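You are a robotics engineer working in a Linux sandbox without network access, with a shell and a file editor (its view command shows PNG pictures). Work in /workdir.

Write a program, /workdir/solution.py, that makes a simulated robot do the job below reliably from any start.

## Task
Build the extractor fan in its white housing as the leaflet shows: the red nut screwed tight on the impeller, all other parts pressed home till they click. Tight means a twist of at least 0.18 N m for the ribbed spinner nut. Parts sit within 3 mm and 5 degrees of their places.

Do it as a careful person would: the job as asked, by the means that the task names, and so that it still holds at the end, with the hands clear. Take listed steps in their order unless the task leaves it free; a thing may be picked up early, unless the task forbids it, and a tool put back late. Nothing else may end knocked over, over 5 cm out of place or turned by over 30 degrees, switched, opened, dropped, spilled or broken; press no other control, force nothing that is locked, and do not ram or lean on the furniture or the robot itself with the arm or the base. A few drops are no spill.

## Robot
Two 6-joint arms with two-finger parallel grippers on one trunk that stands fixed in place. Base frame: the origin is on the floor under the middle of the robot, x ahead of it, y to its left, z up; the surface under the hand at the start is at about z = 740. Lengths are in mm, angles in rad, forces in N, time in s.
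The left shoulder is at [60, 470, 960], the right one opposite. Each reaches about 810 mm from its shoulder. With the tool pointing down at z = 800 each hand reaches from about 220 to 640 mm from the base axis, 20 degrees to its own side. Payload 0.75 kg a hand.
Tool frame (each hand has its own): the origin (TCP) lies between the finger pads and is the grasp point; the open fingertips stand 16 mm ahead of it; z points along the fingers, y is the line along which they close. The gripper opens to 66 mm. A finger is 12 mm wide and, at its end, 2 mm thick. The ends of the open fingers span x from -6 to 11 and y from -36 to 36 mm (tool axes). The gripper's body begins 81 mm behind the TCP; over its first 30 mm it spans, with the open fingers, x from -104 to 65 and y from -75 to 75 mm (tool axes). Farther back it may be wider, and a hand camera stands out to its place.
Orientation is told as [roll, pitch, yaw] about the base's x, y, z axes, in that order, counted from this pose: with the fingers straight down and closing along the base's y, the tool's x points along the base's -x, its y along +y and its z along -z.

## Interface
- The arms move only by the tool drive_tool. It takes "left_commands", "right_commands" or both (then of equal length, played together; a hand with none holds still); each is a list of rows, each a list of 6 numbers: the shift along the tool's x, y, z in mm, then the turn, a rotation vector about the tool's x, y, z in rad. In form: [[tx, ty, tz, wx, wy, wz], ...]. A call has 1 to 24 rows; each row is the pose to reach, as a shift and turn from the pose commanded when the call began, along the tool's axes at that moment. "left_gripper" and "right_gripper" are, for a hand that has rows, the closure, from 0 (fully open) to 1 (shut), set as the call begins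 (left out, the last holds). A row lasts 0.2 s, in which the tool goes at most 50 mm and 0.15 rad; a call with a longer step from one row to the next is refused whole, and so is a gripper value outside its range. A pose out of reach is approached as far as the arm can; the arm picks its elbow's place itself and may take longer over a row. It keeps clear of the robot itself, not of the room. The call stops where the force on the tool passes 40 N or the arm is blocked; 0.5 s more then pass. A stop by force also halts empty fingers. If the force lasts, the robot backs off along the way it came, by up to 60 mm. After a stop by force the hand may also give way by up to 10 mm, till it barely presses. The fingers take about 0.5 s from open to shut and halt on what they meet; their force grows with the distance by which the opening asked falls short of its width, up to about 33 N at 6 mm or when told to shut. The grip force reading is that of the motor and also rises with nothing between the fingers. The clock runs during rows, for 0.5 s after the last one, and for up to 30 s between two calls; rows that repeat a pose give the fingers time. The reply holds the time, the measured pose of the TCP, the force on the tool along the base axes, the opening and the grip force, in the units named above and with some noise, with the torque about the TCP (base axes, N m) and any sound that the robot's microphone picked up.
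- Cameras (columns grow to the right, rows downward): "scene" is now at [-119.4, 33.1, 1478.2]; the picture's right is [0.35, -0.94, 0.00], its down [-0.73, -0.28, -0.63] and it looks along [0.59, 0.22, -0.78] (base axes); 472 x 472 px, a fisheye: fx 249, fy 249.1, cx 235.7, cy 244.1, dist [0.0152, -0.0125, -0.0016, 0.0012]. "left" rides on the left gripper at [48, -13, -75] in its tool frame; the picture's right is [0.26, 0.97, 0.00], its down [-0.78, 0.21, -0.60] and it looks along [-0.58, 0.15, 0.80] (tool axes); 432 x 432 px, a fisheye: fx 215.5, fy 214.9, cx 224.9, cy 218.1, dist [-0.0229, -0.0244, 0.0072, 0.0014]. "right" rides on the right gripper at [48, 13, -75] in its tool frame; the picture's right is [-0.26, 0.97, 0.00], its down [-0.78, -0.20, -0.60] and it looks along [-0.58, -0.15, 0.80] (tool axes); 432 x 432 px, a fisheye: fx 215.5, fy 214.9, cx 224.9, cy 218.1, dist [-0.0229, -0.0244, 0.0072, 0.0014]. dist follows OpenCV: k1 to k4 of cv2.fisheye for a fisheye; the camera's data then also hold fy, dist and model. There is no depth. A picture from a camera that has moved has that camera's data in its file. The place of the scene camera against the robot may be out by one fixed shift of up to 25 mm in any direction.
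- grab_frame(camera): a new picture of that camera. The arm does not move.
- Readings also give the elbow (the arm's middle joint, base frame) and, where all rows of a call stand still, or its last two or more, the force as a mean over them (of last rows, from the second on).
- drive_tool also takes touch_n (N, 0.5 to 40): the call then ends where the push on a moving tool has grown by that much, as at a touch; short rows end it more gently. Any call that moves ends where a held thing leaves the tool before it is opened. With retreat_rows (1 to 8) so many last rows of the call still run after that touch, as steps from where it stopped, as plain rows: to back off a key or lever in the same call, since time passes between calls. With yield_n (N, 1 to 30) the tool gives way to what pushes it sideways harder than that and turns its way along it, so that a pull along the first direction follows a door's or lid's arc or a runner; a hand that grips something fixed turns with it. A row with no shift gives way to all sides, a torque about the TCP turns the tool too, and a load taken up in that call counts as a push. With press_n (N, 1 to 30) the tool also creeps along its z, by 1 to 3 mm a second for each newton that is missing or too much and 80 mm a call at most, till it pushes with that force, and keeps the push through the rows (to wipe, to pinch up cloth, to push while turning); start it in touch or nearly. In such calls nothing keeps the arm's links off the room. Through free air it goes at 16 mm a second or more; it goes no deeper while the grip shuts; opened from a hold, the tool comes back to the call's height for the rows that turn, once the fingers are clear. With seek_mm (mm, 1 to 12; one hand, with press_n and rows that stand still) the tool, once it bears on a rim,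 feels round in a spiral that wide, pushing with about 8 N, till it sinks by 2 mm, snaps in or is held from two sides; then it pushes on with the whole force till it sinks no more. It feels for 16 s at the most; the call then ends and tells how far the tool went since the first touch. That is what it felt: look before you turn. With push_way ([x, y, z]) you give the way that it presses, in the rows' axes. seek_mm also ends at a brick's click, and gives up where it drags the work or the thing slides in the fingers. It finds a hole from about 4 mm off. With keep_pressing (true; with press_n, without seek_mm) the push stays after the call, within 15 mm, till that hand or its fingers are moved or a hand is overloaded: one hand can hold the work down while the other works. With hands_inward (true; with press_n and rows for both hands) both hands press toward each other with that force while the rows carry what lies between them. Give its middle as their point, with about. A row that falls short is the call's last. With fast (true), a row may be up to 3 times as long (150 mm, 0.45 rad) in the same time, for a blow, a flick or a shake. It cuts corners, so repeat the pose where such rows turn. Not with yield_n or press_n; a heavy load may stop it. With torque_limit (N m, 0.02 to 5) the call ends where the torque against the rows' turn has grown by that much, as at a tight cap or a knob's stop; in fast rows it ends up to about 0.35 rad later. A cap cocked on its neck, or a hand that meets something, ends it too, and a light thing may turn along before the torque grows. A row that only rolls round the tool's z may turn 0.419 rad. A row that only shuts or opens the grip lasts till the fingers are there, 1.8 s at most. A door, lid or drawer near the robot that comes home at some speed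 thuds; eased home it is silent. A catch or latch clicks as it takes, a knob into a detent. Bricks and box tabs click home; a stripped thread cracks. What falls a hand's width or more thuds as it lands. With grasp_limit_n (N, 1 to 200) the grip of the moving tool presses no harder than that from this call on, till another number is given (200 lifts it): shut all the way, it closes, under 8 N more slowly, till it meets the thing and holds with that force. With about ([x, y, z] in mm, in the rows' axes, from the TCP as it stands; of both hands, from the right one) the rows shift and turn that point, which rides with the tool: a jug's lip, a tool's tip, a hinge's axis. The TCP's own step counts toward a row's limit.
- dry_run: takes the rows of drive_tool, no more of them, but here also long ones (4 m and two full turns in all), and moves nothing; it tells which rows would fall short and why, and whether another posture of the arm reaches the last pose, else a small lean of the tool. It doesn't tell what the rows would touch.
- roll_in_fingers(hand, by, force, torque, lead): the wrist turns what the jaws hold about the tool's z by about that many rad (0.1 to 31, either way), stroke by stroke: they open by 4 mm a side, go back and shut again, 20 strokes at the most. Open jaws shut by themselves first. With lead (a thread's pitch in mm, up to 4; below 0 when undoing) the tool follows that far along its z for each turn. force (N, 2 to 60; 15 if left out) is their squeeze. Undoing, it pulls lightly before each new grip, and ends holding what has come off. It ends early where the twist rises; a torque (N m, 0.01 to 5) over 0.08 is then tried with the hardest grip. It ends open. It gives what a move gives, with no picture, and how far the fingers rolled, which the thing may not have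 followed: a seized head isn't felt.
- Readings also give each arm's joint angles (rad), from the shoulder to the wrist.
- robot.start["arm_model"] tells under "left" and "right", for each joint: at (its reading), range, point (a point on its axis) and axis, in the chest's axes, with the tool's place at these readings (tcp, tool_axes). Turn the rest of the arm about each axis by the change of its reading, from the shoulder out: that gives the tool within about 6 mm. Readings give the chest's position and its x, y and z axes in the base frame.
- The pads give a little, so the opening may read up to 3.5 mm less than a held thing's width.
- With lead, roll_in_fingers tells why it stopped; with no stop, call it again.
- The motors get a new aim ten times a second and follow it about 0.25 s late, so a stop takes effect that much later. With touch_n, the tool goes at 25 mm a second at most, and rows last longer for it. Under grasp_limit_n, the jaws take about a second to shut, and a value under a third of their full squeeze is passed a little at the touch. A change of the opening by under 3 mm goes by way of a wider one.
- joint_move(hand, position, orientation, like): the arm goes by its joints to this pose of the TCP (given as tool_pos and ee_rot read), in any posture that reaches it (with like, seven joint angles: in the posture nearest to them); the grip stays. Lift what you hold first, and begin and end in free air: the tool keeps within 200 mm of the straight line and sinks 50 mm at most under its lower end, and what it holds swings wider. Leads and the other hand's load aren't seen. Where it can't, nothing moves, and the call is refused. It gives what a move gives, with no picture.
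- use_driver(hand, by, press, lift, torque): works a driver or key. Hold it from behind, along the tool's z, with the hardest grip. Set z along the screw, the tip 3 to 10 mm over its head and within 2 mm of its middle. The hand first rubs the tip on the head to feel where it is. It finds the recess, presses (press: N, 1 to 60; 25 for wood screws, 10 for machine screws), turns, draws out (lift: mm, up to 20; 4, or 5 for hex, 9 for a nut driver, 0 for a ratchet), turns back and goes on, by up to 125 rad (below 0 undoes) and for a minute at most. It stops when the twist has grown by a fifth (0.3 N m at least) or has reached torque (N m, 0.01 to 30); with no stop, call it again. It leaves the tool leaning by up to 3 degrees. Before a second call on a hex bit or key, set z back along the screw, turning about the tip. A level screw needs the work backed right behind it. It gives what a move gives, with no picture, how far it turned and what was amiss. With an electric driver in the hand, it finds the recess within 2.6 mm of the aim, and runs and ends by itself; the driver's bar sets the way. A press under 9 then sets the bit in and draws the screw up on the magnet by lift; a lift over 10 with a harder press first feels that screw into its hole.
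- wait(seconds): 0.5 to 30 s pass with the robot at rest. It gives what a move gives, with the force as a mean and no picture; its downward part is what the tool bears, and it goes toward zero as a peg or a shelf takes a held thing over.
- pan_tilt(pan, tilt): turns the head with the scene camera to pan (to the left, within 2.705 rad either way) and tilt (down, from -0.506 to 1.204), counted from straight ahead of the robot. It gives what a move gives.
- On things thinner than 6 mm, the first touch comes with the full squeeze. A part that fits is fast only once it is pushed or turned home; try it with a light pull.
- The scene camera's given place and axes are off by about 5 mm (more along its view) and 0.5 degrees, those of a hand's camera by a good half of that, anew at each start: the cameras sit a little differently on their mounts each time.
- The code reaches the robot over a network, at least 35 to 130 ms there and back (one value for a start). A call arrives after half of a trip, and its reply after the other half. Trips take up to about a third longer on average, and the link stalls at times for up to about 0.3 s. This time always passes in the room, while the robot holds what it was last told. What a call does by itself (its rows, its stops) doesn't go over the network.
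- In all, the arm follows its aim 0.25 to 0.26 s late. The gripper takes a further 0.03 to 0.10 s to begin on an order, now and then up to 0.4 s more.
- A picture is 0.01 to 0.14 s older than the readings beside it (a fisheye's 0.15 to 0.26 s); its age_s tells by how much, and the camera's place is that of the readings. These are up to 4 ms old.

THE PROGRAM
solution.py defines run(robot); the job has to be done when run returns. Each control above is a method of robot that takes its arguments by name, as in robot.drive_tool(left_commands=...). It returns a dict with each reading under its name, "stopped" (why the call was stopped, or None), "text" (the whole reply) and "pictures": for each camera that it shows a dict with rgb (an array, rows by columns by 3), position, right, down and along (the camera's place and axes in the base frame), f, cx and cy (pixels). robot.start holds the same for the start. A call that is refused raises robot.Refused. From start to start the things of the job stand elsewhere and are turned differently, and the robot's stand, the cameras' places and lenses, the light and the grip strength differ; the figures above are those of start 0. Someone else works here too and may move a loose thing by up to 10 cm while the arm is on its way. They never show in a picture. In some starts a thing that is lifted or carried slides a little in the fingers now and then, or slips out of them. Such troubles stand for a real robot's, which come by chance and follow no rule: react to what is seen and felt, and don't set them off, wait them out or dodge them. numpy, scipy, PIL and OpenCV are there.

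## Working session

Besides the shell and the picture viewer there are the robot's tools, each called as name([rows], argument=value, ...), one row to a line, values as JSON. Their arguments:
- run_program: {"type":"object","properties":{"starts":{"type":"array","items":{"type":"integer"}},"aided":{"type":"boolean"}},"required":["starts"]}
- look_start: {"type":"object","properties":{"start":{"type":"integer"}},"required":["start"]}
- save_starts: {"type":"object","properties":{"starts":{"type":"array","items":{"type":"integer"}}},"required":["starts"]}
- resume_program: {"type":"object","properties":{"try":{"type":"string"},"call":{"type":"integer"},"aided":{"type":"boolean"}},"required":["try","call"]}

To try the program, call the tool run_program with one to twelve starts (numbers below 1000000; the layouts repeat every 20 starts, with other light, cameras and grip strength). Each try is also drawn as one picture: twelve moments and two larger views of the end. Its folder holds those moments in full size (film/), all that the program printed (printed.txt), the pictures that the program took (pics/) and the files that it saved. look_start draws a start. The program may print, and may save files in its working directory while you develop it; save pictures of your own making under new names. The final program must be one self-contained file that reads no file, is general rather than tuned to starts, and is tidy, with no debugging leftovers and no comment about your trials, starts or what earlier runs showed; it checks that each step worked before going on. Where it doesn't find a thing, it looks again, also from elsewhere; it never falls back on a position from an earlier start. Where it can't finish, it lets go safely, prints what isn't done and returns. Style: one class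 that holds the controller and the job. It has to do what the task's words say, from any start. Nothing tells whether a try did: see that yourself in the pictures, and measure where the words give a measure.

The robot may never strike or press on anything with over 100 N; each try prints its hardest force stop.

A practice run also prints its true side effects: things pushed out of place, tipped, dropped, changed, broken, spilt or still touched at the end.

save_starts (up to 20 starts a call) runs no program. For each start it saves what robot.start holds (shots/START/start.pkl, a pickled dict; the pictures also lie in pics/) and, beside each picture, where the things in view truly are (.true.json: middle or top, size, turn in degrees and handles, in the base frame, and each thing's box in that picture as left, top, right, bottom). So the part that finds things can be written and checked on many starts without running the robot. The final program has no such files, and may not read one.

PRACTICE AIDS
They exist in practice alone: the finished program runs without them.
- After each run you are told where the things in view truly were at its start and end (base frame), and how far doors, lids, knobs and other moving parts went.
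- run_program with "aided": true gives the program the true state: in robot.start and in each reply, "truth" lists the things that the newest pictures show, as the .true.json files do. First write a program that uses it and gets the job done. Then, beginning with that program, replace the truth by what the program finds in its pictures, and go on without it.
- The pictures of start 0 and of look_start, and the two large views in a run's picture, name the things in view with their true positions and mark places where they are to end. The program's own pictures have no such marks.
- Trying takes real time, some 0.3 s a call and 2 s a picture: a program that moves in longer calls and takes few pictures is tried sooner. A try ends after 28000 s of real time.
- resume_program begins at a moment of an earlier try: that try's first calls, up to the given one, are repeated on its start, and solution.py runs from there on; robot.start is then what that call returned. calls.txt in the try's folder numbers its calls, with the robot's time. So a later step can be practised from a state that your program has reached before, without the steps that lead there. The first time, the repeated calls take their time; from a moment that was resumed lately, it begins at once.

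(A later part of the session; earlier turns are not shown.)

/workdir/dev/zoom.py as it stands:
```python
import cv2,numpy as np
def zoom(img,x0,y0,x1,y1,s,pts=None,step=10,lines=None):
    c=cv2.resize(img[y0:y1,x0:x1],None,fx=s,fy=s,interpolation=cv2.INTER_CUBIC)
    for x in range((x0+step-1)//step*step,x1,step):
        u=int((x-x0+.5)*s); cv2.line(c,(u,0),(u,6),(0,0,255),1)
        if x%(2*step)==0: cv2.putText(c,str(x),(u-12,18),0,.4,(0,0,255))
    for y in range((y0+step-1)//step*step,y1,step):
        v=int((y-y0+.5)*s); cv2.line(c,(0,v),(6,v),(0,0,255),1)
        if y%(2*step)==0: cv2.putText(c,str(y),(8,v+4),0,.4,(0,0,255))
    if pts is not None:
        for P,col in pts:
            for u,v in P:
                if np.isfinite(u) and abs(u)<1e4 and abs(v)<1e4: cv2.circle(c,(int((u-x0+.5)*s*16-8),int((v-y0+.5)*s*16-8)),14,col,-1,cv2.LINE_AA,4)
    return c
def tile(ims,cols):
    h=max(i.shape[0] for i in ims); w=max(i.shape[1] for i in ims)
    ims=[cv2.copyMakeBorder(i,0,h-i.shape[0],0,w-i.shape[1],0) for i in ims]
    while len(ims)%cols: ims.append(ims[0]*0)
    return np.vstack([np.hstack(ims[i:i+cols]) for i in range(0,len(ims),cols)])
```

```bash
cd /workdir && cat src/b_vision.py
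```

```text
# ---------------------------------------------------------------- pictures and outlines


def make_picture(data):
    axes = np.array([data['right'], data['down'], data['along']], float).T
    left, _, right = np.linalg.svd(axes)
    told = pose(left @ right, data['position'])
    return Record(rgb=np.asarray(data['rgb'], np.float32), focal=np.array([data['f'], data.get('fy', data['f'])]),
                  centre=np.array([data['cx'], data['cy']]), dist=np.array(data['dist']), told=told, pose=told,
                  blockers=[], classes=None)


def to_pixels(picture, seen):
    """Fisheye projection of points given in the camera's frame."""
    off_axis = np.maximum(np.hypot(seen[..., 0], seen[..., 1]), 1e-9)
    angle = np.arctan2(off_axis, seen[..., 2])
    radius = angle * np.polyval(np.r_[picture.dist[::-1], 1], angle ** 2)
    return picture.centre + picture.focal * (radius / off_axis)[..., None] * seen[..., :2]


def project(picture, points):
    return to_pixels(picture, apply(inverse(picture.pose), points))


def rays(picture, pixels):
    flat = (np.asarray(pixels, float) - picture.centre) / picture.focal
    radius = angle = norm(flat)
    for _ in range(8):
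        angle = radius / np.polyval(np.r_[picture.dist[::-1], 1], angle ** 2)
    seen = np.concatenate([unit(flat) * np.sin(angle)[..., None], np.cos(angle)[..., None]], -1)
    return seen @ picture.pose[:3, :3].T


def on_level(picture, pixels, height):
    way, eye = rays(picture, pixels), picture.pose[:3, 3]
    return eye + way * ((height - eye[2]) / np.minimum(way[..., 2], -1e-3))[..., None]


def sample(image, pixels):
    pixels = pixels.astype(np.float32)
    return cv2.remap(image, pixels[..., 0], pixels[..., 1], cv2.INTER_LINEAR)


def in_frame(picture, pixels, border=4):
    size = np.array(picture.rgb.shape[1::-1])
    inside = (pixels > border).all(-1) & (pixels < size - 1 - border).all(-1)
    return inside & (norm((pixels - picture.centre) / picture.focal) < 1. - border / picture.focal[0])


def circle(radius, centre=(0, 0), corners=32):
    angles = np.arange(corners) * 2 * np.pi / corners
    return radius * np.c_[np.cos(angles), np.sin(angles)] + centre


def rectangle(half_x, half_y, centre=(0, 0)):
    return np.array([[1., -1], [1, 1], [-1, 1], [-1, -1]]) * [half_x, half_y] + centre


def solid(*levels):
    """A convex body from stacked (height, polygon) levels, with its faces and edges."""
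    corner = np.array([np.c_[polygon, np.full(len(polygon), height)] for height, polygon in levels], float)
    following = np.roll(corner, -1, 1)
    sides = unit(np.cross(following[1:] - corner[:-1], corner[1:] - following[:-1]))
    up = np.tile([0., 0, 1], (1, corner.shape[1], 1))
    normal = np.concatenate([-up, sides, up])
    offset = (normal * np.concatenate([corner[:1], corner[:-1], corner[-1:]])).sum(2)
    face = np.arange(offset.size).reshape(offset.shape)
    return Record(normal=normal.reshape(-1, 3), offset=offset.ravel(), corners=corner.reshape(-1, 3),
                  start=np.concatenate([corner, corner[:-1]]).reshape(-1, 3),
                  end=np.concatenate([following, corner[1:]]).reshape(-1, 3),
                  face_a=np.r_[face[:-1].ravel(), face[1:-1].ravel()],
                  face_b=np.r_[face[1:].ravel(), np.roll(face[1:-1], 1, 1).ravel()])


def prism(polygon, bottom, top):
    return solid((bottom, polygon), (top, polygon))


def turned_body(*profile):
    return solid(*[(height, circle(radius)) for height, radius in profile])


def silhouette(body, eye):
    """Starts, ends and outward directions of the edges that bound a convex body as seen from `eye`."""
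    facing = body.normal @ eye > body.offset
    rim = facing[body.face_a] != facing[body.face_b]
    return body.start[rim], body.end[rim], body.normal[body.face_a[rim]] + body.normal[body.face_b[rim]]


def loop(polygon, height):
    """A level polygon as edges, in the form of `silhouette`."""
    start = np.c_[polygon, np.full(len(polygon), height)]
    end = np.roll(start, -1, 0)
    return start, end, np.cross(end - start, [0, 0, 1])


def hidden(body, eye, points, margin=0.):
    """Which points a convex body, grown by `margin`, hides from `eye`."""
    a = body.normal @ eye - body.offset - margin
    b = points @ body.normal.T - body.offset - margin
    crossing = a / np.where(a == b, 1e-9, a - b)
    enter = np.where((a > 0) & (b <= 0), crossing, 0).max(1)
    leave = np.where((a <= 0) & (b > 0), crossing, 1).min(1)
    return (enter < leave) & ~((a > 0) & (b > 0)).any(1)


def unblocked(picture, points, blockers=()):
    free = np.ones(len(points), bool)
    for body, T, margin in list(picture.blockers) + list(blockers):
        back = inverse(T)
        free &= ~hidden(body, apply(back, picture.pose[:3, 3]), apply(back, points), margin)
    return free


def edge_points(picture, model, T, blockers=(), spacing=3.):
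    """Points along the edges of a model at pose T that the picture should show.

    A model's `edges(eye)` lists (starts, ends, outward directions, colour); the colour is a weighting of red, green
    and blue that falls across the edge going outward, or zero for any change. Its `bodies` hide edges behind them.
    """
    eye = apply(inverse(T), picture.pose[:3, 3])
    found = []
    for start, end, outward, colour in model.edges(eye):
        length = norm(project(picture, apply(T, start)) - project(picture, apply(T, end)))
        run = np.r_[0, np.cumsum(np.minimum(length, 400))]
        at = np.arange(spacing / 2, run[-1], spacing)
        i = np.searchsorted(run, at) - 1
        part = (at - run[i]) / (run[i + 1] - run[i])
        found.append((start[i] + (end - start)[i] * part[:, None], (end - start)[i], outward[i],
                      np.tile(colour, (len(i), 1))))
    points, along, outward, colour = (np.concatenate(column) for column in zip(*found))
    pixels = project(picture, apply(T, points))
    own = [(body, T, -.3) for body in model.bodies]
    keep = in_frame(picture, pixels) & unblocked(picture, apply(T, points), own + list(blockers))
    points, pixels = points[keep], pixels[keep]
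    tangent = unit(project(picture, apply(T, points + .01 * unit(along[keep]))) - pixels)
    normal = tangent[:, ::-1] * [1, -1]
    away = project(picture, apply(T, points + .01 * unit(outward[keep]))) - pixels
    normal *= np.sign((normal * away).sum(1))[:, None]
    return Record(points=points, pixels=pixels, normal=normal, colour=colour[keep].astype(np.float32))


def match_edges(picture, edges, reach):
    """Looks across each edge point for the best step; adds where it lies and how much it counts."""
    steps = np.arange(-reach - 1, reach + 1.01, .5)
    line = edges.pixels[:, None] + steps[None, :, None] * edges.normal[:, None]
    aside = (edges.normal[:, ::-1] * [1, -1])[:, None]
    profile = sum(sample(picture.rgb, line + k * aside) for k in (-1, 0, 1)) / 3
    change, steps = profile[:, :-2] - profile[:, 2:], steps[1:-1]
    fall = np.where(edges.colour.any(1)[:, None], (change * edges.colour[:, None]).sum(2), norm(change) / 1.7)
    best = np.argmax((fall * np.exp(-.5 * (steps / reach) ** 2))[:, 1:-1], 1) + 1
    before, peak, after = (fall[np.arange(len(fall)), best + k] for k in (-1, 0, 1))
    offset = steps[best] + .5 * np.clip(.5 * (before - after) / np.minimum(before - 2 * peak + after, -1e-6), -1, 1)
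    edges.found = edges.pixels + offset[:, None] * edges.normal
    edges.weight = np.clip(peak / 20, 0, 1) * (peak > 4) * (peak >= np.maximum(before, after))
    return edges


def edge_error(picture, edges, T):
    return ((edges.found - project(picture, apply(T, edges.points))) * edges.normal).sum(1)


def fit(pictures, model, T, spread, reaches=(6, 4, 2.5, 2), blockers=(), prior=None):
    """Refines a model's pose on its edges in one or more pictures.

    `spread` is how far the pose may stray from `prior` along and about the model's own axes. Returns the pose, the
    information that the pictures hold on it, and the share and number of edge points that agree.
    """
    prior = T if prior is None else prior
    hold = np.diag(1 / np.maximum(spread, 1e-6) ** 2)
    nudges = [from_twist(twist) for twist in np.eye(6) * 1e-4]
    result = Record(pose=T, information=np.zeros((6, 6)), share=0., count=0)
    for reach in reaches:
        views = [(picture, edge_points(picture, model, T, blockers)) for picture in pictures]
        views = [(picture, match_edges(picture, edges, reach)) for picture, edges in views if len(edges.points)]
        if not views:
            return result
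        weight = np.concatenate([edges.weight for _, edges in views])
        for _ in range(3):
            error, *nudged = (np.concatenate([edge_error(picture, edges, T @ nudge) for picture, edges in views])
                              for nudge in [np.eye(4)] + nudges)
            slope = (error - np.array(nudged)).T / 1e-4
            trust = weight / (1 + (error / (reach / 4)) ** 2)
            information = slope.T @ (slope * trust[:, None])
            pull = slope.T @ (trust * error) - hold @ to_twist(inverse(prior) @ T)
            T = T @ from_twist(np.linalg.solve(information + hold, pull))
    agree = (abs(error) < 1.2) & (weight > 0)
    return Record(pose=T, information=information, share=agree.mean(), count=agree.sum())


def slide_into_place(picture, model, T, reach, turns=(0,), scales=(1,), blockers=()):
    """Where the model's outline best fits the picture when slid, turned and scaled: its edge points and pixels."""
    edges = edge_points(picture, model, T, blockers, spacing=4)
    if len(edges.points) < 10:
        return edges, None
    blur = cv2.GaussianBlur(picture.rgb, (0, 0), 2.)
    across, down = cv2.Sobel(blur, -1, 1, 0) / 8, cv2.Sobel(blur, -1, 0, 1) / 8
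    steps = np.arange(-reach, reach + 1, 2)
    slides = np.stack(np.meshgrid(steps, steps), -1).reshape(-1, 2)
    middle, best, best_score = edges.pixels.mean(0), None, -np.inf
    for turn in turns:
        for scale in scales:
            pixels = (edges.pixels - middle) @ rot_z(turn)[:2, :2].T * scale + middle
            tried = pixels[:, None] + slides
            rise = sum((sample(slope, tried) * edges.colour[:, None]).sum(2) * edges.normal[:, k:k + 1]
                       for k, slope in enumerate((across, down)))
            score = np.clip(-rise, -4, 10).sum(0)
            if score.max() > best_score:
                best, best_score = pixels + slides[score.argmax()], score.max()
    return edges, best


def pose_from_pixels(picture, points, pixels, T, spread):
    """The pose near T that puts model points on these pixels."""
    prior, hold = T, np.diag(1 / np.maximum(spread, 1e-6) ** 2)
    for _ in range(5):
        now = project(picture, apply(T, points))
        slope = np.stack([(project(picture, apply(T @ from_twist(twist), points)) - now).ravel() / 1e-4
                          for twist in np.eye(6) * 1e-4], 1)
        pull = slope.T @ (pixels - now).ravel() - hold @ to_twist(inverse(prior) @ T)
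        T = T @ from_twist(np.linalg.solve(slope.T @ slope + hold, pull))
    return T


def ramp(values, start, end):
    return np.clip((values - start) / (end - start), 0, 1)


def colour_classes(picture, table_height):
    """How much each pixel looks like each kind of surface, judged against the table's own colour; NaN if unseen."""
    rows, columns = picture.rgb.shape[:2]
    pixels = np.stack(np.meshgrid(np.arange(0, columns, 3), np.arange(0, rows, 3)), -1).reshape(-1, 2)
    places = on_level(picture, pixels, table_height + 10)
    seen = in_frame(picture, pixels) & (rays(picture, pixels)[:, 2] < -.1) & unblocked(picture, places)
    tone = np.log(cv2.GaussianBlur(picture.rgb, (0, 0), .7) + 6)
    table = tone[pixels[:, 1], pixels[:, 0]][seen & (norm(places[:, :2] - [550, 0]) < 520)]
    blueness = table[:, 2] - table[:, 0]
    tone = tone - np.median(table[blueness > np.percentile(blueness, 85) - .12], 0)
    warm, green, light = tone @ np.float32([1, 0, -1]), tone @ np.float32([-1, 2, -1]), tone.mean(2)
    plain = ramp(abs(green), .35, .2)
    neutral = ramp(warm, .1, .22) * ramp(warm, .7, .5) * plain
    classes = {'table': ramp(warm, .22, .1) * plain * ramp(light, -1.1, -.8), 'dark': ramp(light, -.45, -.9) * plain,
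               'grey': neutral * ramp(light, -1.1, -.8), 'white': neutral * ramp(light, .1, .3),
               'warm': ramp(warm, .45, .75) * ramp(green, -.45, -.25), 'green': ramp(green, .25, .7),
               'red': ramp(warm, .45, .75) * ramp(green, -.25, -.5)}
    seen = np.kron(seen.reshape(-1, len(range(0, columns, 3))), np.ones((3, 3)))[:rows, :columns]
    return {name: np.where(seen, image, np.nan).astype(np.float32) for name, image in classes.items()}


def likeness(picture, marks, places, axes):
    """For each place, how well the picture shows the colours of a model's marks there; NaN where it can't tell."""
    score = np.ones(len(places))
    for name, points in marks:
        pixels = project(picture, places[:, None] + points @ axes.T).astype(np.float32)
        values = cv2.remap(picture.classes[name], pixels[..., 0], pixels[..., 1], cv2.INTER_NEAREST,
                           borderValue=np.nan)
        known = np.isfinite(values).sum(1)
        score *= np.where(known > .4 * len(points), np.nansum(values, 1) / np.maximum(known, 1), np.nan)
    return score


def search(pictures, model, places, yaws, count=3):
    """The likeliest upright poses of a model among these places and yaws, each with its score."""
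    scores = np.array([[likeness(picture, model.marks, places, rot_z(yaw)) for picture in pictures] for yaw in yaws])
    scores = np.nansum(scores, 1) / np.maximum(np.isfinite(scores).sum(1), 1)
    found = []
    for _ in range(count):
        turn, at = np.unravel_index(scores.argmax(), scores.shape)
        near = norm(places - places[at]) < 12
        weight = ramp(scores[turn], .85 * scores[turn, at], scores[turn, at] + 1e-6) * near + 1e-9 * near
        found.append((scores[turn, at], pose(rot_z(yaws[turn]), weight @ places / weight.sum())))
        scores[:, norm(places - places[at]) < 25] = 0
    return found
```

```bash
cd /workdir && cat src/c_models.py src/d_control.py dev/hooks.py dev/lib.py
```

```text
# ---------------------------------------------------------------- the things

TABLE = 740.
PLATE = 65.                                                          # top of the housing above the table
ANY, BRIGHT, DARK = np.zeros(3), np.full(3, 1 / 3), np.full(3, -1 / 3)
WHITE_ON_BLUE, DARK_ON_WHITE, WARM = np.array([1, 0, -.3]), np.array([0, 0, -1.]), np.array([.8, 0, -.8])
RED, GREEN = np.array([.8, -.4, -.4]), np.array([-.5, 1, -.5])
NOTCHES = np.arange(-2, 3) * 28.                                     # where the slats stand in their stand
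SLOTS = np.arange(-2, 3) * 19.                                       # and where in the cover


def finger_bodies(width):
    shape = ((-90, -26, 24, 0, 28), (-45, -30, 30, 0, 27), (16.5, -3, 10, 0, 2.5))
    return [solid(*[(z, rectangle((x1 - x0) / 2, (y1 - y0) / 2, ((x0 + x1) / 2, side * (width + y0 + y1) / 2)))
                    for z, x0, x1, y0, y1 in shape]) for side in (1, -1)]


HAND_BODIES = [prism(rectangle(28, 76), -135, -78), prism(rectangle(22, 38, (44, 0)), -100, -71),
               prism(rectangle(40, 36, (-65, 0)), -135, -81), prism(rectangle(32, 40), -240, -135)]


def skin(bodies, spacing=10.):
    """Points along the edges of some bodies."""
    return np.unique(np.concatenate([np.linspace(start, end, int(norm(end - start) / spacing) + 2)
                                     for body in bodies for start, end in zip(body.start, body.end)]).round(1), axis=0)


def ring(radius, height, corners=10):
    return np.c_[circle(radius, corners=corners), np.full(corners, height)]


def grid(xs, ys, height):
    return np.array([[x, y, height] for x in xs for y in ys], float)


def frame(half_x, half_y, height):
    """Corners and middles of the sides of a level rectangle."""
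    return np.delete(grid((-half_x, 0, half_x), (-half_y, 0, half_y), height), 4, 0)


def plain_model(body, colour, marks, period):
    """A part that is one convex body of one colour; `period` is the turn after which it looks the same, 0 if round."""
    return Record(edges=lambda eye: [(*silhouette(body, eye), colour)], bodies=[body], hull=body, marks=marks,
                  period=period)


def housing_model():
    sockets = [prism(circle(12.2, (0, 72.2)), 0, 6.7), prism(rectangle(23.45, 11.4, (0, -72.2)), 0, 6.7),
               prism(rectangle(12.3, 17.35, (-72.1, 0)), 0, 6.9)]
    plate = prism(rectangle(93.1, 93.1), -2.8, 0)

    def edges(eye):
        return ([(*silhouette(socket, eye), DARK_ON_WHITE) for socket in sockets]
                + [(*silhouette(plate, eye), WHITE_ON_BLUE), (*loop(circle(50.4, corners=72), 0), DARK)])
    posts = [prism(rectangle(8, 8, centre), 0, 13) for centre in rectangle(82, 82)]
    return Record(edges=edges, bodies=sockets, hull=prism(rectangle(93.1, 93.1), -PLATE, 0), posts=posts)


def motor_model():
    can = turned_body((0, 21), (29, 21), (30, 20))
    boss = turned_body((30, 9), (36.3, 9), (37, 8.3))
    shaft = turned_body((37, 4), (71, 4), (72, 3))

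    def edges(eye):
        band = [(*loop(circle(21.1), height)[:2], np.tile([0, 0, way], (32, 1)), DARK_ON_WHITE)
                for height, way in ((14.9, -1), (22.7, 1))]
        return band + [(*silhouette(can, eye), ANY), (*silhouette(boss, eye), DARK), (*silhouette(shaft, eye), ANY)]
    return Record(edges=edges, bodies=[can, boss, shaft], hull=turned_body((0, 21), (30, 21), (72, 4)), period=0,
                  marks=[('grey', ring(15, 30)), ('dark', ring(7, 34)), ('table', ring(38, 20))])


def impeller_model():
    hub, neck = turned_body((0, 18), (15.5, 18)), turned_body((15.5, 13.6), (25.3, 13.6), (26, 12.9))
    strip = rectangle(14.7, .5, (32.8, 0))
    blades = [solid(*[(height, strip @ rot_z(angle + lag)[:2, :2].T) for height, lag in ((2.8, -.63), (15.6, 0))])
              for angle in np.arange(7) * 2 * np.pi / 7]

    def edges(eye):
        return ([(*silhouette(body, eye), ANY) for body in blades + [neck]]
                + [(*loop(circle(17.8), 15.3), ANY), (*loop(circle(4.3), 26), DARK)])
    return Record(edges=edges, bodies=blades + [hub, neck], hull=turned_body((0, 48), (16, 48), (26, 14)),
                  period=2 * np.pi / 7, marks=[('grey', ring(10, 26)), ('grey', ring(32, 9, 16)), ('table', ring(58, 8))])


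def cover_model():
    shell = prism(rectangle(93.1, 93.1), 0, 42)
    teeth = [prism(rectangle(6.5, 3.8, (x, y)), 28, 42) for x in SLOTS[1:] - 9.5 for y in (-60.5, 60.5)]

    def edges(eye):
        start, end, outward = loop(rectangle(56.7, 56.8), 42)
        near = ((start - eye) * outward).sum(1) < 0
        gaps = [loop(rectangle(3, 3.3, (x, y)), 42) for x in SLOTS for y in (-60.5, 60.5)]
        return [(*silhouette(shell, eye), WHITE_ON_BLUE), (start[near], end[near], -outward[near], BRIGHT),
                (*(np.concatenate([gap[k][::2] for gap in gaps]) for k in range(3)), DARK)]
    return Record(edges=edges, bodies=[], hull=shell, period=np.pi, teeth=teeth,
                  marks=[('white', np.r_[frame(66, 70, 42), frame(84, 84, 42)]), ('table', frame(116, 116, 30)),
                         ('table', frame(20, 20, 42))])


def stand_model(notches):
    """The stand with slats in the given notches."""
    base = prism(rectangle(70, 50), 0, 10)
    slats = [prism(rectangle(2.5, 63.5, (NOTCHES[k], 0)), 10, 30) for k in notches]

    def edges(eye):
        return ([(*silhouette(base, eye), WARM)]
                + [(*loop(rectangle(2.5, 63.5, (NOTCHES[k], 0)), 30), BRIGHT) for k in notches])
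    return Record(edges=edges, bodies=slats, hull=prism(rectangle(70, 64), 0, 30), period=np.pi,
                  marks=[('warm', grid((-66, -42, -14, 14, 42, 66), (-42, 0, 42), 12)),
                         ('table', np.r_[grid((-84, 84), (-40, 0, 40), 12), grid((-42, -14, 14, 42), (-66, 66), 12)])])


HOUSING = housing_model()
MODELS = {
    'motor': motor_model(),
    'impeller': impeller_model(),
    'nut': plain_model(turned_body((0, 13.3), (10, 13.3), (16, 7.6)), RED,
                       [('red', ring(8, 11)), ('table', ring(26, 9))], 0),
    'capacitor': plain_model(turned_body((0, 9), (23.7, 9), (25, 8)), WARM,
                             [('warm', np.r_[ring(4, 4, 4), ring(4, 11, 4)]), ('table', ring(24, 13))], 0),
    'timer': plain_model(prism(rectangle(20, 8), 0, 24), GREEN,
                         [('green', grid((-16, -9, 9, 16), (-4, 4), 20)), ('table', frame(32, 20, 15))], np.pi),
    'switch': plain_model(prism(rectangle(9, 14), 0, 23), DARK,
                          [('dark', grid((-5, 5), (-10, 0, 10), 12)), ('table', frame(21, 26, 12))], np.pi),
    'cover': cover_model(),
    'stand': stand_model(range(5)),
    'slat': plain_model(prism(rectangle(2.5, 63.5), 0, 20), ANY,
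                        [('grey', grid((0,), np.arange(-55, 56, 22), 19)), ('table', grid((-22, 22), (-40, 0, 40), 10))],
                        np.pi)}


class FanBuilder:
    """Calibrates and drives the two soft arms, finds the parts and puts the fan together."""

    def __init__(self, robot):
        self.robot = robot
        self.heard = ''
        self.arms = {hand: Record(offset=np.zeros(6), mount=MOUNT[hand], told_mount=None, q=None, aim=None,
                                  lag=np.array([[-4, -34, -8, -3, -10, -4], [4, 8, 16, 3, 3, 4]]) * 1e-3,
                                  way=np.zeros(6), fix=np.eye(4), load=None) for hand in HANDS}
        self.housing = shift(575, 0, TABLE + PLATE)
        self.sightings = []
        self.take_reading(robot.start)
        for arm in self.arms.values():
            arm.aim = arm.q.copy()

    # ------------------------------------------------------------ readings and true poses

    def take_reading(self, reply):
        self.reply = reply
        for hand, arm in self.arms.items():
            axes = Rotation.from_euler('xyz', reply[hand + '_ee_rot']).as_matrix() @ DOWN
            coarse = np.delete(reply[hand + '_joint angles'], 2) * [-SIDE[hand], 1, 1, -SIDE[hand], 1, -SIDE[hand]]
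            arm.q = solve(hand, pose(axes, reply[hand + '_tool_pos']), coarse)
            arm.width = reply[hand + '_grip_width']
            arm.squeeze = reply[hand + '_finger_force']

    def true_angles(self, hand, q, offset=None):
        return q + (self.arms[hand].offset if offset is None else offset) + SAG * weight_torque(hand, q)

    def tool(self, hand):
        """Where the tool truly is."""
        return forward(hand, self.true_angles(hand, self.arms[hand].q))

    def motor_angles(self, hand, T, near=None):
        """The readings at which the tool truly has pose T."""
        true = solve(hand, T, near)
        return true - self.arms[hand].offset - SAG * weight_torque(hand, true)

    def reachable(self, hand, T, spare=.03):
        q = self.motor_angles(hand, T)
        return bool((q > LOWEST + spare).all() and (q < HIGHEST - spare).all() and q[4] > .25 and abs(q[3]) < 2.4)

    # ------------------------------------------------------------ moving

    def send(self, hand, aims, width=None, **options):
        """Plays a list of joint aims, one a row, splitting steps that are too long. Tells whether all were played."""
        arm = self.arms[hand]
        path, waiting = [arm.aim], [np.clip(aim, LOWEST, HIGHEST) for aim in aims[::-1]]
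        while waiting:
            step = to_twist(inverse(forward(hand, path[-1])) @ forward(hand, waiting[-1]))
            if norm(step[:3]) > 47 or norm(step[3:]) > .14:
                waiting.append((path[-1] + waiting[-1]) / 2)
            else:
                path.append(waiting.pop())
        if width is not None:
            options[hand + '_gripper'] = float(np.clip(1 - width / OPENING, 0, 1))
        for first in range(1, len(path), 24):
            back, part = inverse(forward(hand, arm.aim)), path[first:first + 24]
            options[hand + '_commands'] = [to_twist(back @ forward(hand, aim)).tolist() for aim in part]
            self.take_reading(self.robot.drive_tool(**options))
            self.heard += self.reply['text']
            if self.reply['stopped']:
                arm.aim = arm.q.copy()
                return False
            arm.aim = part[-1]
        return True

    def reset_aim(self, hand):
        """Gives the present aim again in absolute terms, since rows only ever add to it."""
        T = forward(hand, self.arms[hand].aim)
        self.take_reading(self.robot.joint_move(
            hand=hand, position=T[:3, 3].tolist(),
            orientation=Rotation.from_matrix(T[:3, :3] @ DOWN).as_euler('xyz').tolist()))

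    def follow(self, hand, path, width=None, rest=1):
        """Takes the joints along a path, leading each by the lag that its friction causes in that direction."""
        arm = self.arms[hand]
        start = last = arm.q
        lead, way, aims = arm.aim - arm.q, np.zeros(6), []
        for q in path:
            moving = abs(q - last) > 2e-4
            way = np.where(moving, np.sign(q - last), way)
            lead = np.where(moving, np.where(way > 0, arm.lag[1], arm.lag[0]), lead)
            aims.append(q + lead)
            last = np.where(moving, q, last)
        done = self.send(hand, aims + aims[-1:] * rest, width)
        if done:
            for joint in np.flatnonzero(way):
                lag = arm.lag[int(way[joint] > 0)]
                lag[joint] += .1 * np.clip(arm.aim[joint] - arm.q[joint] - lag[joint], -.012, .012)
        return done

    def move(self, hand, goal, speed=25., width=None):
        """Straight to a true pose, at `speed` mm a row."""
        start, q = self.tool(hand), self.arms[hand].q
        gap = to_twist(inverse(start) @ goal)
        rows = int(max(norm(gap[:3]) / speed, norm(gap[3:]) / (speed * .004))) + 1
        path = []
        for k in range(rows):
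            q = self.motor_angles(hand, between(start, goal, (k + 1) / rows), q)
            path.append(q)
        return self.follow(hand, path, width)

    def settle(self, hand, goal, within=.4, point=(0, 0, 0), tries=8):
        """Creeps till `point` (tool frame) is where the goal has it; joints that are near enough stay put."""
        arm = self.arms[hand]
        for _ in range(tries):
            now = self.tool(hand)
            miss = np.r_[apply(goal, point) - apply(now, point), to_twist(goal @ inverse(now))[3:] * 70]
            self.note('settle', hand, miss, arm.lag * 1e3)
            if norm(miss[:2]) < within and abs(miss[2]) < 1.5 * within and norm(miss[3:]) < 1.5 * within:
                return True
            slope = jacobian(hand, arm.q)
            slope[:3] += np.cross(slope[3:].T, now[:3, :3] @ point).T
            slope[3:] *= 70
            free = np.ones(6, bool)
            for _ in range(2):
                change = np.zeros(6)
                change[free] = np.linalg.solve(slope[:, free].T @ slope[:, free] + 300 * np.eye(free.sum()),
                                               slope[:, free].T @ miss)
                free &= abs(change) * norm(slope.T) > .4 * within
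            if not self.follow(hand, [arm.q + change * free]):
                return False
        return False

    def travel(self, hand, goal, width=None, speed=35.):
        """By the joints to a true pose, never lower than the straight way there."""
        start, end = self.arms[hand].q, self.motor_angles(hand, goal)
        low, high = self.tool(hand)[2, 3], goal[2, 3]
        gap = to_twist(inverse(self.tool(hand)) @ goal)
        rows = int(max(norm(gap[:3]) / speed, max(norm(gap[3:]), abs(end - start).max()) / (speed * .0035))) + 1
        path = []
        for part in (np.arange(rows) + 1) / rows:
            q = start + (end - start) * part
            T = forward(hand, self.true_angles(hand, q))
            sunk = low + (high - low) * part - T[2, 3]
            path.append(self.motor_angles(hand, shift(z=sunk) @ T, q) if sunk > 0 else q)
        return self.follow(hand, path, width)

    def set_jaws(self, hand, width, rows=3, **options):
        return self.send(hand, [self.arms[hand].aim] * rows, width, **options)

    # ------------------------------------------------------------ seeing and calibrating

    def look(self, hand):
        """A picture from a hand, with the camera's true pose and the fingers as things that hide others."""
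        arm = self.arms[hand]
        picture = make_picture(self.robot.grab_frame(camera=hand)['pictures'][hand])
        picture.hand, picture.q, picture.width = hand, arm.q.copy(), arm.width
        self.place_camera(picture)
        self.note('picture', picture)
        return picture

    def place_camera(self, picture):
        picture.tool = forward(picture.hand, self.true_angles(picture.hand, picture.q))
        picture.pose = picture.tool @ self.arms[picture.hand].mount
        picture.blockers = [(body, picture.tool, 2.5) for body in finger_bodies(picture.width)]

    def viewpoint(self, hand, target, distance, axes):
        """The tool pose with these axes whose camera looks at `target` from that far."""
        camera = pose(axes) @ self.arms[hand].mount
        return pose(axes, target - distance * camera[:3, 2] - camera[:3, 3])

    def sight_housing(self, picture, rough):
        """Fits the housing in a picture and keeps the camera's pose against it for the calibration."""
        T, loose = self.housing, np.array([30, 30, 30, .2, .2, .2])
        if rough:
            edges, pixels = slide_into_place(picture, HOUSING, T, 44, (-.1, -.05, 0, .05, .1), (.92, 1, 1.08))
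            if pixels is None:
                return False
            T = pose_from_pixels(picture, edges.points, pixels, T, np.array([3, 3, 3, .006, .006, .006]))
        found = fit([picture], HOUSING, T, loose, (10, 7, 5, 3, 2, 2) if rough else (6, 4, 2.5, 2))
        self.note('housing', picture.hand, found.share, found.count)
        if found.share < .55 or found.count < 80:
            return False
        noise = np.linalg.inv(found.information + np.diag(loose ** -2)) + np.diag([.2] * 3 + [.001] * 3) ** 2
        self.sightings.append(Record(hand=picture.hand, q=picture.q, seen=inverse(picture.pose) @ found.pose,
                                     whiten=np.linalg.cholesky(np.linalg.inv(noise)).T))
        return True

    def calibrate(self):
        """Fits joint offsets, camera mounts and the housing's pose to all sightings."""
        spread = np.r_[30, 30, 4, .05, np.tile([.03, .01, .02, .08, .08, .08, 2.5, 2.5, 2.5, .006, .006, .006], 2)]
        sagged = [self.true_angles(s.hand, s.q, 0.) for s in self.sightings]

        def unpack(x):
            housing = pose(rot_z(x[3]), x[:3] + [575, 0, TABLE + PLATE])
            return housing, {hand: (x[at:at + 6], MOUNT[hand] @ from_twist(x[at + 6:at + 12]))
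                             for hand, at in zip(HANDS, (4, 16))}

        def errors(x):
            housing, arms = unpack(x)
            return np.array([s.whiten @ to_twist(inverse(forward(s.hand, q + arms[s.hand][0]) @ arms[s.hand][1] @ s.seen)
                                                 @ housing) for s, q in zip(self.sightings, sagged)])

        x, trust = np.zeros(len(spread)), np.ones(len(self.sightings))
        for turn in range(6):
            error = errors(x)
            slope = np.stack([(errors(x + nudge) - error) * 1e3 for nudge in np.diag(spread) * 1e-3], -1)
            if turn > 1:
                trust = 1 / np.sqrt(1 + norm(error) ** 2 / 8)
            slope = (slope * trust[:, None, None]).reshape(-1, len(x))
            pull = slope.T @ (error * trust[:, None]).ravel() + x / spread
            x = x - spread * np.linalg.solve(slope.T @ slope + np.eye(len(x)), pull)
        self.housing, arms = unpack(x)
        for hand, arm in self.arms.items():
            arm.offset, arm.mount = arms[hand]
        self.note('calibrated', x[:4], np.degrees(x[4:10]), x[10:13], np.degrees(x[16:22]), x[22:25], norm(error))

    def rest_pose(self, hand):
        return pose(leaning(-20 * SIDE[hand], 10), [400, 330 * SIDE[hand], 980])

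    def learn_arms(self):
        """Looks at the housing from many sides with each hand, and calibrates on that."""
        views = ((40, 20, 0, 300), (5, 15, 10, 260), (40, 25, 0, 190), (75, 20, -10, 230), (40, 5, -25, 220),
                 (10, 30, 0, 170), (45, 35, 20, 210), (70, 10, 15, 190), (35, 10, 0, 170))
        for hand in HANDS:
            self.reset_aim(hand)
            self.travel(hand, self.rest_pose(hand), OPENING)
        for hand in HANDS:
            side = SIDE[hand]
            for number, (heading, lean, sway, distance) in enumerate(views):
                goal = self.viewpoint(hand, self.housing[:3, 3], distance, leaning(-side * heading, lean, side * sway))
                goal[2, 3] = max(goal[2, 3], TABLE + PLATE + 70)
                while not self.reachable(hand, goal):
                    goal[:2, 3] += 5 * unit(SHOULDER[hand] - goal[:3, 3])[:2]
                self.travel(hand, goal)
                if self.sight_housing(self.look(hand), rough=number < 5):
                    self.calibrate()
            self.travel(hand, self.rest_pose(hand))


import pickle as _pickle, traceback as _tb, time as _time
np.set_printoptions(precision=2,suppress=True,linewidth=220,legacy='1.25')
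_LOG=open('log.txt','w'); _PICS=[]
def _fmt(a):
    if isinstance(a,np.ndarray) and a.shape==(4,4): return 'T'+str(np.round(np.r_[a[:3,3],np.degrees(to_twist(a)[3:])],1))
    if isinstance(a,(float,np.floating)): return '%.2f'%a
    return str(a).replace('\n','')
def _note(self,*a):
    if a[0]=='picture':
        p=a[1]; p.index=len(_PICS); _PICS.append(p); a=('picture',p.index,p.hand)
    _LOG.write('%.1f c%d '%(self.reply['time'],getattr(self.robot,'n',0))+' '.join(_fmt(x) for x in a)+'\n'); _LOG.flush()
FanBuilder.note=_note
class _Count:
    def __init__(s,r): s._r=r; s.n=0; s.start=r.start; s.Refused=r.Refused; s.replies=[]
    def __getattr__(s,k):
        f=getattr(s._r,k)
        def g(**kw):
            r=f(**kw); s.n+=1
            s.replies.append((k,kw,{a:b for a,b in r.items() if a!='pictures'}))
            extra=[l for l in r['text'].split('\n') if not any(l.startswith(w) for w in ('left','right','time','chest','head','taken','stops so'))]
            if extra: _LOG.write('   c%d !! %s\n'%(s.n,' | '.join(extra)))
            return r
        return g
def _dump(b):
    pics=[{k:(v.astype(np.uint8) if k=='rgb' else v) for k,v in vars(p).items() if not k.startswith('_')} for p in _PICS]
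    _pickle.dump(dict(pics=pics,replies=b.robot.replies,state={k:v for k,v in vars(b).items() if k not in('robot','reply','heard')}),open('dump.pkl','wb'))
def run(robot):
    b=FanBuilder(_Count(robot))
    try: experiment(b)
    except Exception: _LOG.write(_tb.format_exc()); print(_tb.format_exc()[-600:])
    _LOG.flush(); _dump(b)
import sys,glob,pickle,os
sys.path.insert(0,'/workdir/dev')
open('/tmp/all.py','w').write(''.join(open(f).read() for f in sorted(glob.glob('/workdir/src/[a-y]_*.py'))));exec(compile(open('/tmp/all.py').read(),'/tmp/all.py','exec'))
from zoom import tile
np.set_printoptions(precision=2,suppress=True,linewidth=200,legacy='1.25')
def load(run,replace=True):
    d=pickle.load(open(glob.glob(f'/workdir/runs/{run}*')[0]+'/dump.pkl','rb'))
    P=[Record(**p) for p in d['pics']]
    for p in P: p.rgb=p.rgb.astype(np.float32)
    b=FanBuilder.__new__(FanBuilder); b.__dict__.update(d['state']); d['b']=b
    if replace:
        for p in P:
            if hasattr(p,'hand'): p.tool=forward(p.hand,b.true_angles(p.hand,p.q)); p.pose=p.tool@b.arms[p.hand].mount
    return P,d
def view(p,centre,half,size=400,up=(0,0,1),marks=(),gain=1.):
    """pinhole crop looking at centre, half-size in mm, upright"""
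    eye=p.pose[:3,3]; z=unit(np.asarray(centre,float)-eye); x=unit(np.cross(z,up)); y=np.cross(z,x); dist=norm(np.asarray(centre)-eye)
    u=(np.arange(size)+.5-size/2)/(size/2)*half
    X=np.asarray(centre)+u[None,:,None]*x+u[:,None,None]*y
    uv=project(p,X).astype(np.float32)
    im=cv2.remap(p.rgb,uv[...,0],uv[...,1],cv2.INTER_CUBIC)
    im=np.clip(255*(np.clip(im,0,255)/255)**(1/gain),0,255).astype(np.uint8)[...,::-1].copy()
    for pts,col in marks:
        d=np.asarray(pts)-eye
        if not len(d): continue
        d=d/(d@z)[:,None]*dist
        for a,b in zip(d@x,d@y):
            if abs(a)<half and abs(b)<half: cv2.circle(im,(int((a/half+1)*size/2*16-8),int((b/half+1)*size/2*16-8)),12,col,-1,cv2.LINE_AA,4)
    cv2.putText(im,'%s%d d%d'%(getattr(p,'hand','s')[0],getattr(p,'index',0),dist),(2,12),0,.45,(0,255,255))
    return im
def show(ims,cols,name='a'): cv2.imwrite(f'/workdir/v/{name}.png',tile(ims,cols))
def outline(p,model,T,col=(0,255,0),blockers=(),spacing=2.):
    return (apply(T,edge_points(p,model,T,blockers,spacing).points),col)
def crop_ray(p,centre,half,u,v,size=400):
    eye=p.pose[:3,3]; z=unit(np.asarray(centre,float)-eye); x=unit(np.cross(z,(0,0,1))); y=np.cross(z,x)
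    return eye,unit(np.asarray(centre)+((u%size)/size*2-1)*half*x+((v%size)/size*2-1)*half*y-eye)
def tri(rs):
    A=sum(np.eye(3)-np.outer(d,d) for e,d in rs); b=sum((np.eye(3)-np.outer(d,d))@e for e,d in rs); X=np.linalg.solve(A,b)
    return X,np.array([norm(np.cross(X-e,d)) for e,d in rs])
def on_axis(ray,xy,r=0.):
    """height where the ray meets the near side of a vertical cylinder (r=0: the axis)"""
    e,d=ray; t=(np.asarray(xy)-e[:2])@d[:2]/(d[:2]@d[:2])-r/norm(d[:2]); return (e+t*d)[2]
def on_z(ray,z):
    e,d=ray; return e+d*(z-e[2])/d[2]
def fit_dims(make,x0,pics,T,spread,free=None,reaches=(3,2,1.5,1.5),cam=.003,blockers=(),hold=2.):
    """fits model dimensions (dict) with the pose and small camera turns"""
    x=dict(x0); free=list(x) if free is None else free; pics=[Record(**vars(p)) for p in pics]; told=[p.pose.copy() for p in pics]; T0=T.copy()
    for reach in reaches:
        m=make(x); E=[match_edges(p,edge_points(p,m,T,blockers,2.),reach) for p in pics]
        rows=[];res=[];W=[]; n=len(free)+6+3*len(pics)
        for i,(p,e) in enumerate(zip(pics,E)):
            err=edge_error(p,e,T); J=np.zeros((len(err),n))
            for k,key in enumerate(free):
                e2=edge_points(p,make({**x,key:x[key]+.15}),T,blockers,.25); e1=edge_points(p,m,T,blockers,.25)
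                from scipy.spatial import cKDTree
                f=lambda ee:(lambda j:((ee.pixels[j]-e.pixels)*e.normal).sum(1))(cKDTree(np.c_[ee.points,ee.normal*3,ee.colour*3]).query(np.c_[e.points,e.normal*3,e.colour*3])[1])
                J[:,k]=np.clip((f(e2)-f(e1))/.15,-4,4)
            for k in range(6): J[:,len(free)+k]=(err-edge_error(p,e,T@from_twist(np.eye(6)[k]*1e-4)))/1e-4
            for k in range(3):
                q=Record(**vars(p)); q.pose=p.pose@from_twist(np.eye(6)[3+k]*1e-4); J[:,len(free)+6+3*i+k]=(err-edge_error(q,e,T))/1e-4
            rows.append(J);res.append(err);W.append(e.weight/(1+(err/(reach/3))**2))
        J=np.vstack(rows);r=np.concatenate(res);W=np.concatenate(W)
        sp=np.r_[[hold]*len(free),np.maximum(spread,1e-6),[cam]*3*len(pics)]
        cur=np.r_[[x[k]-x0[k] for k in free],to_twist(inverse(T0)@T),np.concatenate([to_twist(inverse(a)@p.pose)[3:] for a,p in zip(told,pics)])]
        Hs=J.T@(J*W[:,None])+np.diag(sp**-2.); dx=np.linalg.solve(Hs,J.T@(W*r)-cur/sp**2)
        for k,key in enumerate(free): x[key]+=dx[k]
        T=T@from_twist(dx[len(free):len(free)+6])
        for i,p in enumerate(pics): p.pose=p.pose@from_twist(np.r_[0,0,0,dx[len(free)+6+3*i:][:3]])
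    sd=np.sqrt(np.diag(np.linalg.inv(Hs)))
    print(' '.join('%s=%.2f(%.2f)'%(k,x[k],s) for k,s in zip(free,sd)),'| at',T[:3,3],'yaw %.1f'%np.degrees(yaw_of(T)),'rms %.2f'%np.sqrt((W*r*r).sum()/W.sum()))
    return x,T,pics
def ortho(p,T,x0,x1,y0,y1,s,z=0.,gain=1.,grid=10):
    xs=np.arange(x1,x0,-1/s); ys=np.arange(y1,y0,-1/s); Y,X=np.meshgrid(ys,xs)
    uv=project(p,apply(T,np.stack([X,Y,np.full_like(X,z)],-1))).astype(np.float32)
    im=cv2.remap(p.rgb,uv[...,0],uv[...,1],cv2.INTER_CUBIC); im=(255*(np.clip(im,0,255)/255)**(1/gain)).astype(np.uint8)[...,::-1].copy()
    if grid:
        for x in range(int(np.ceil(x0/grid))*grid,int(x1)+1,grid):
            for y in range(int(np.ceil(y0/grid))*grid,int(y1)+1,grid): cv2.circle(im,(int(round((y1-y)*s)),int(round((x1-x)*s))),2 if x==0 or y==0 else 1,(0,0,255),-1)
    return im
import json
def truth(start):
    T={}
    for f in glob.glob(f'/workdir/shots/{start%20}/pics/*.true.json'):
        for t in json.load(open(f))['things']: T[(t['name'],tuple(t['centre']))]=t
    out={}
    for key,nm in (('motor','motor'),('impeller','impeller'),('nut','nut'),('capac','capacitor'),('timer','timer'),('switch','switch'),('cover','cover'),('grille','slat')):
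        L=sorted([t for (n,c),t in T.items() if key in n],key=lambda t:t['centre'][0])
        for i,t in enumerate(L): out[nm+(str(i) if nm=='slat' else '')]=pose(rot_z(np.radians(t['yaw']+90)),[*t['centre'][:2],t['foot_top_z'][0]])
    return out
```

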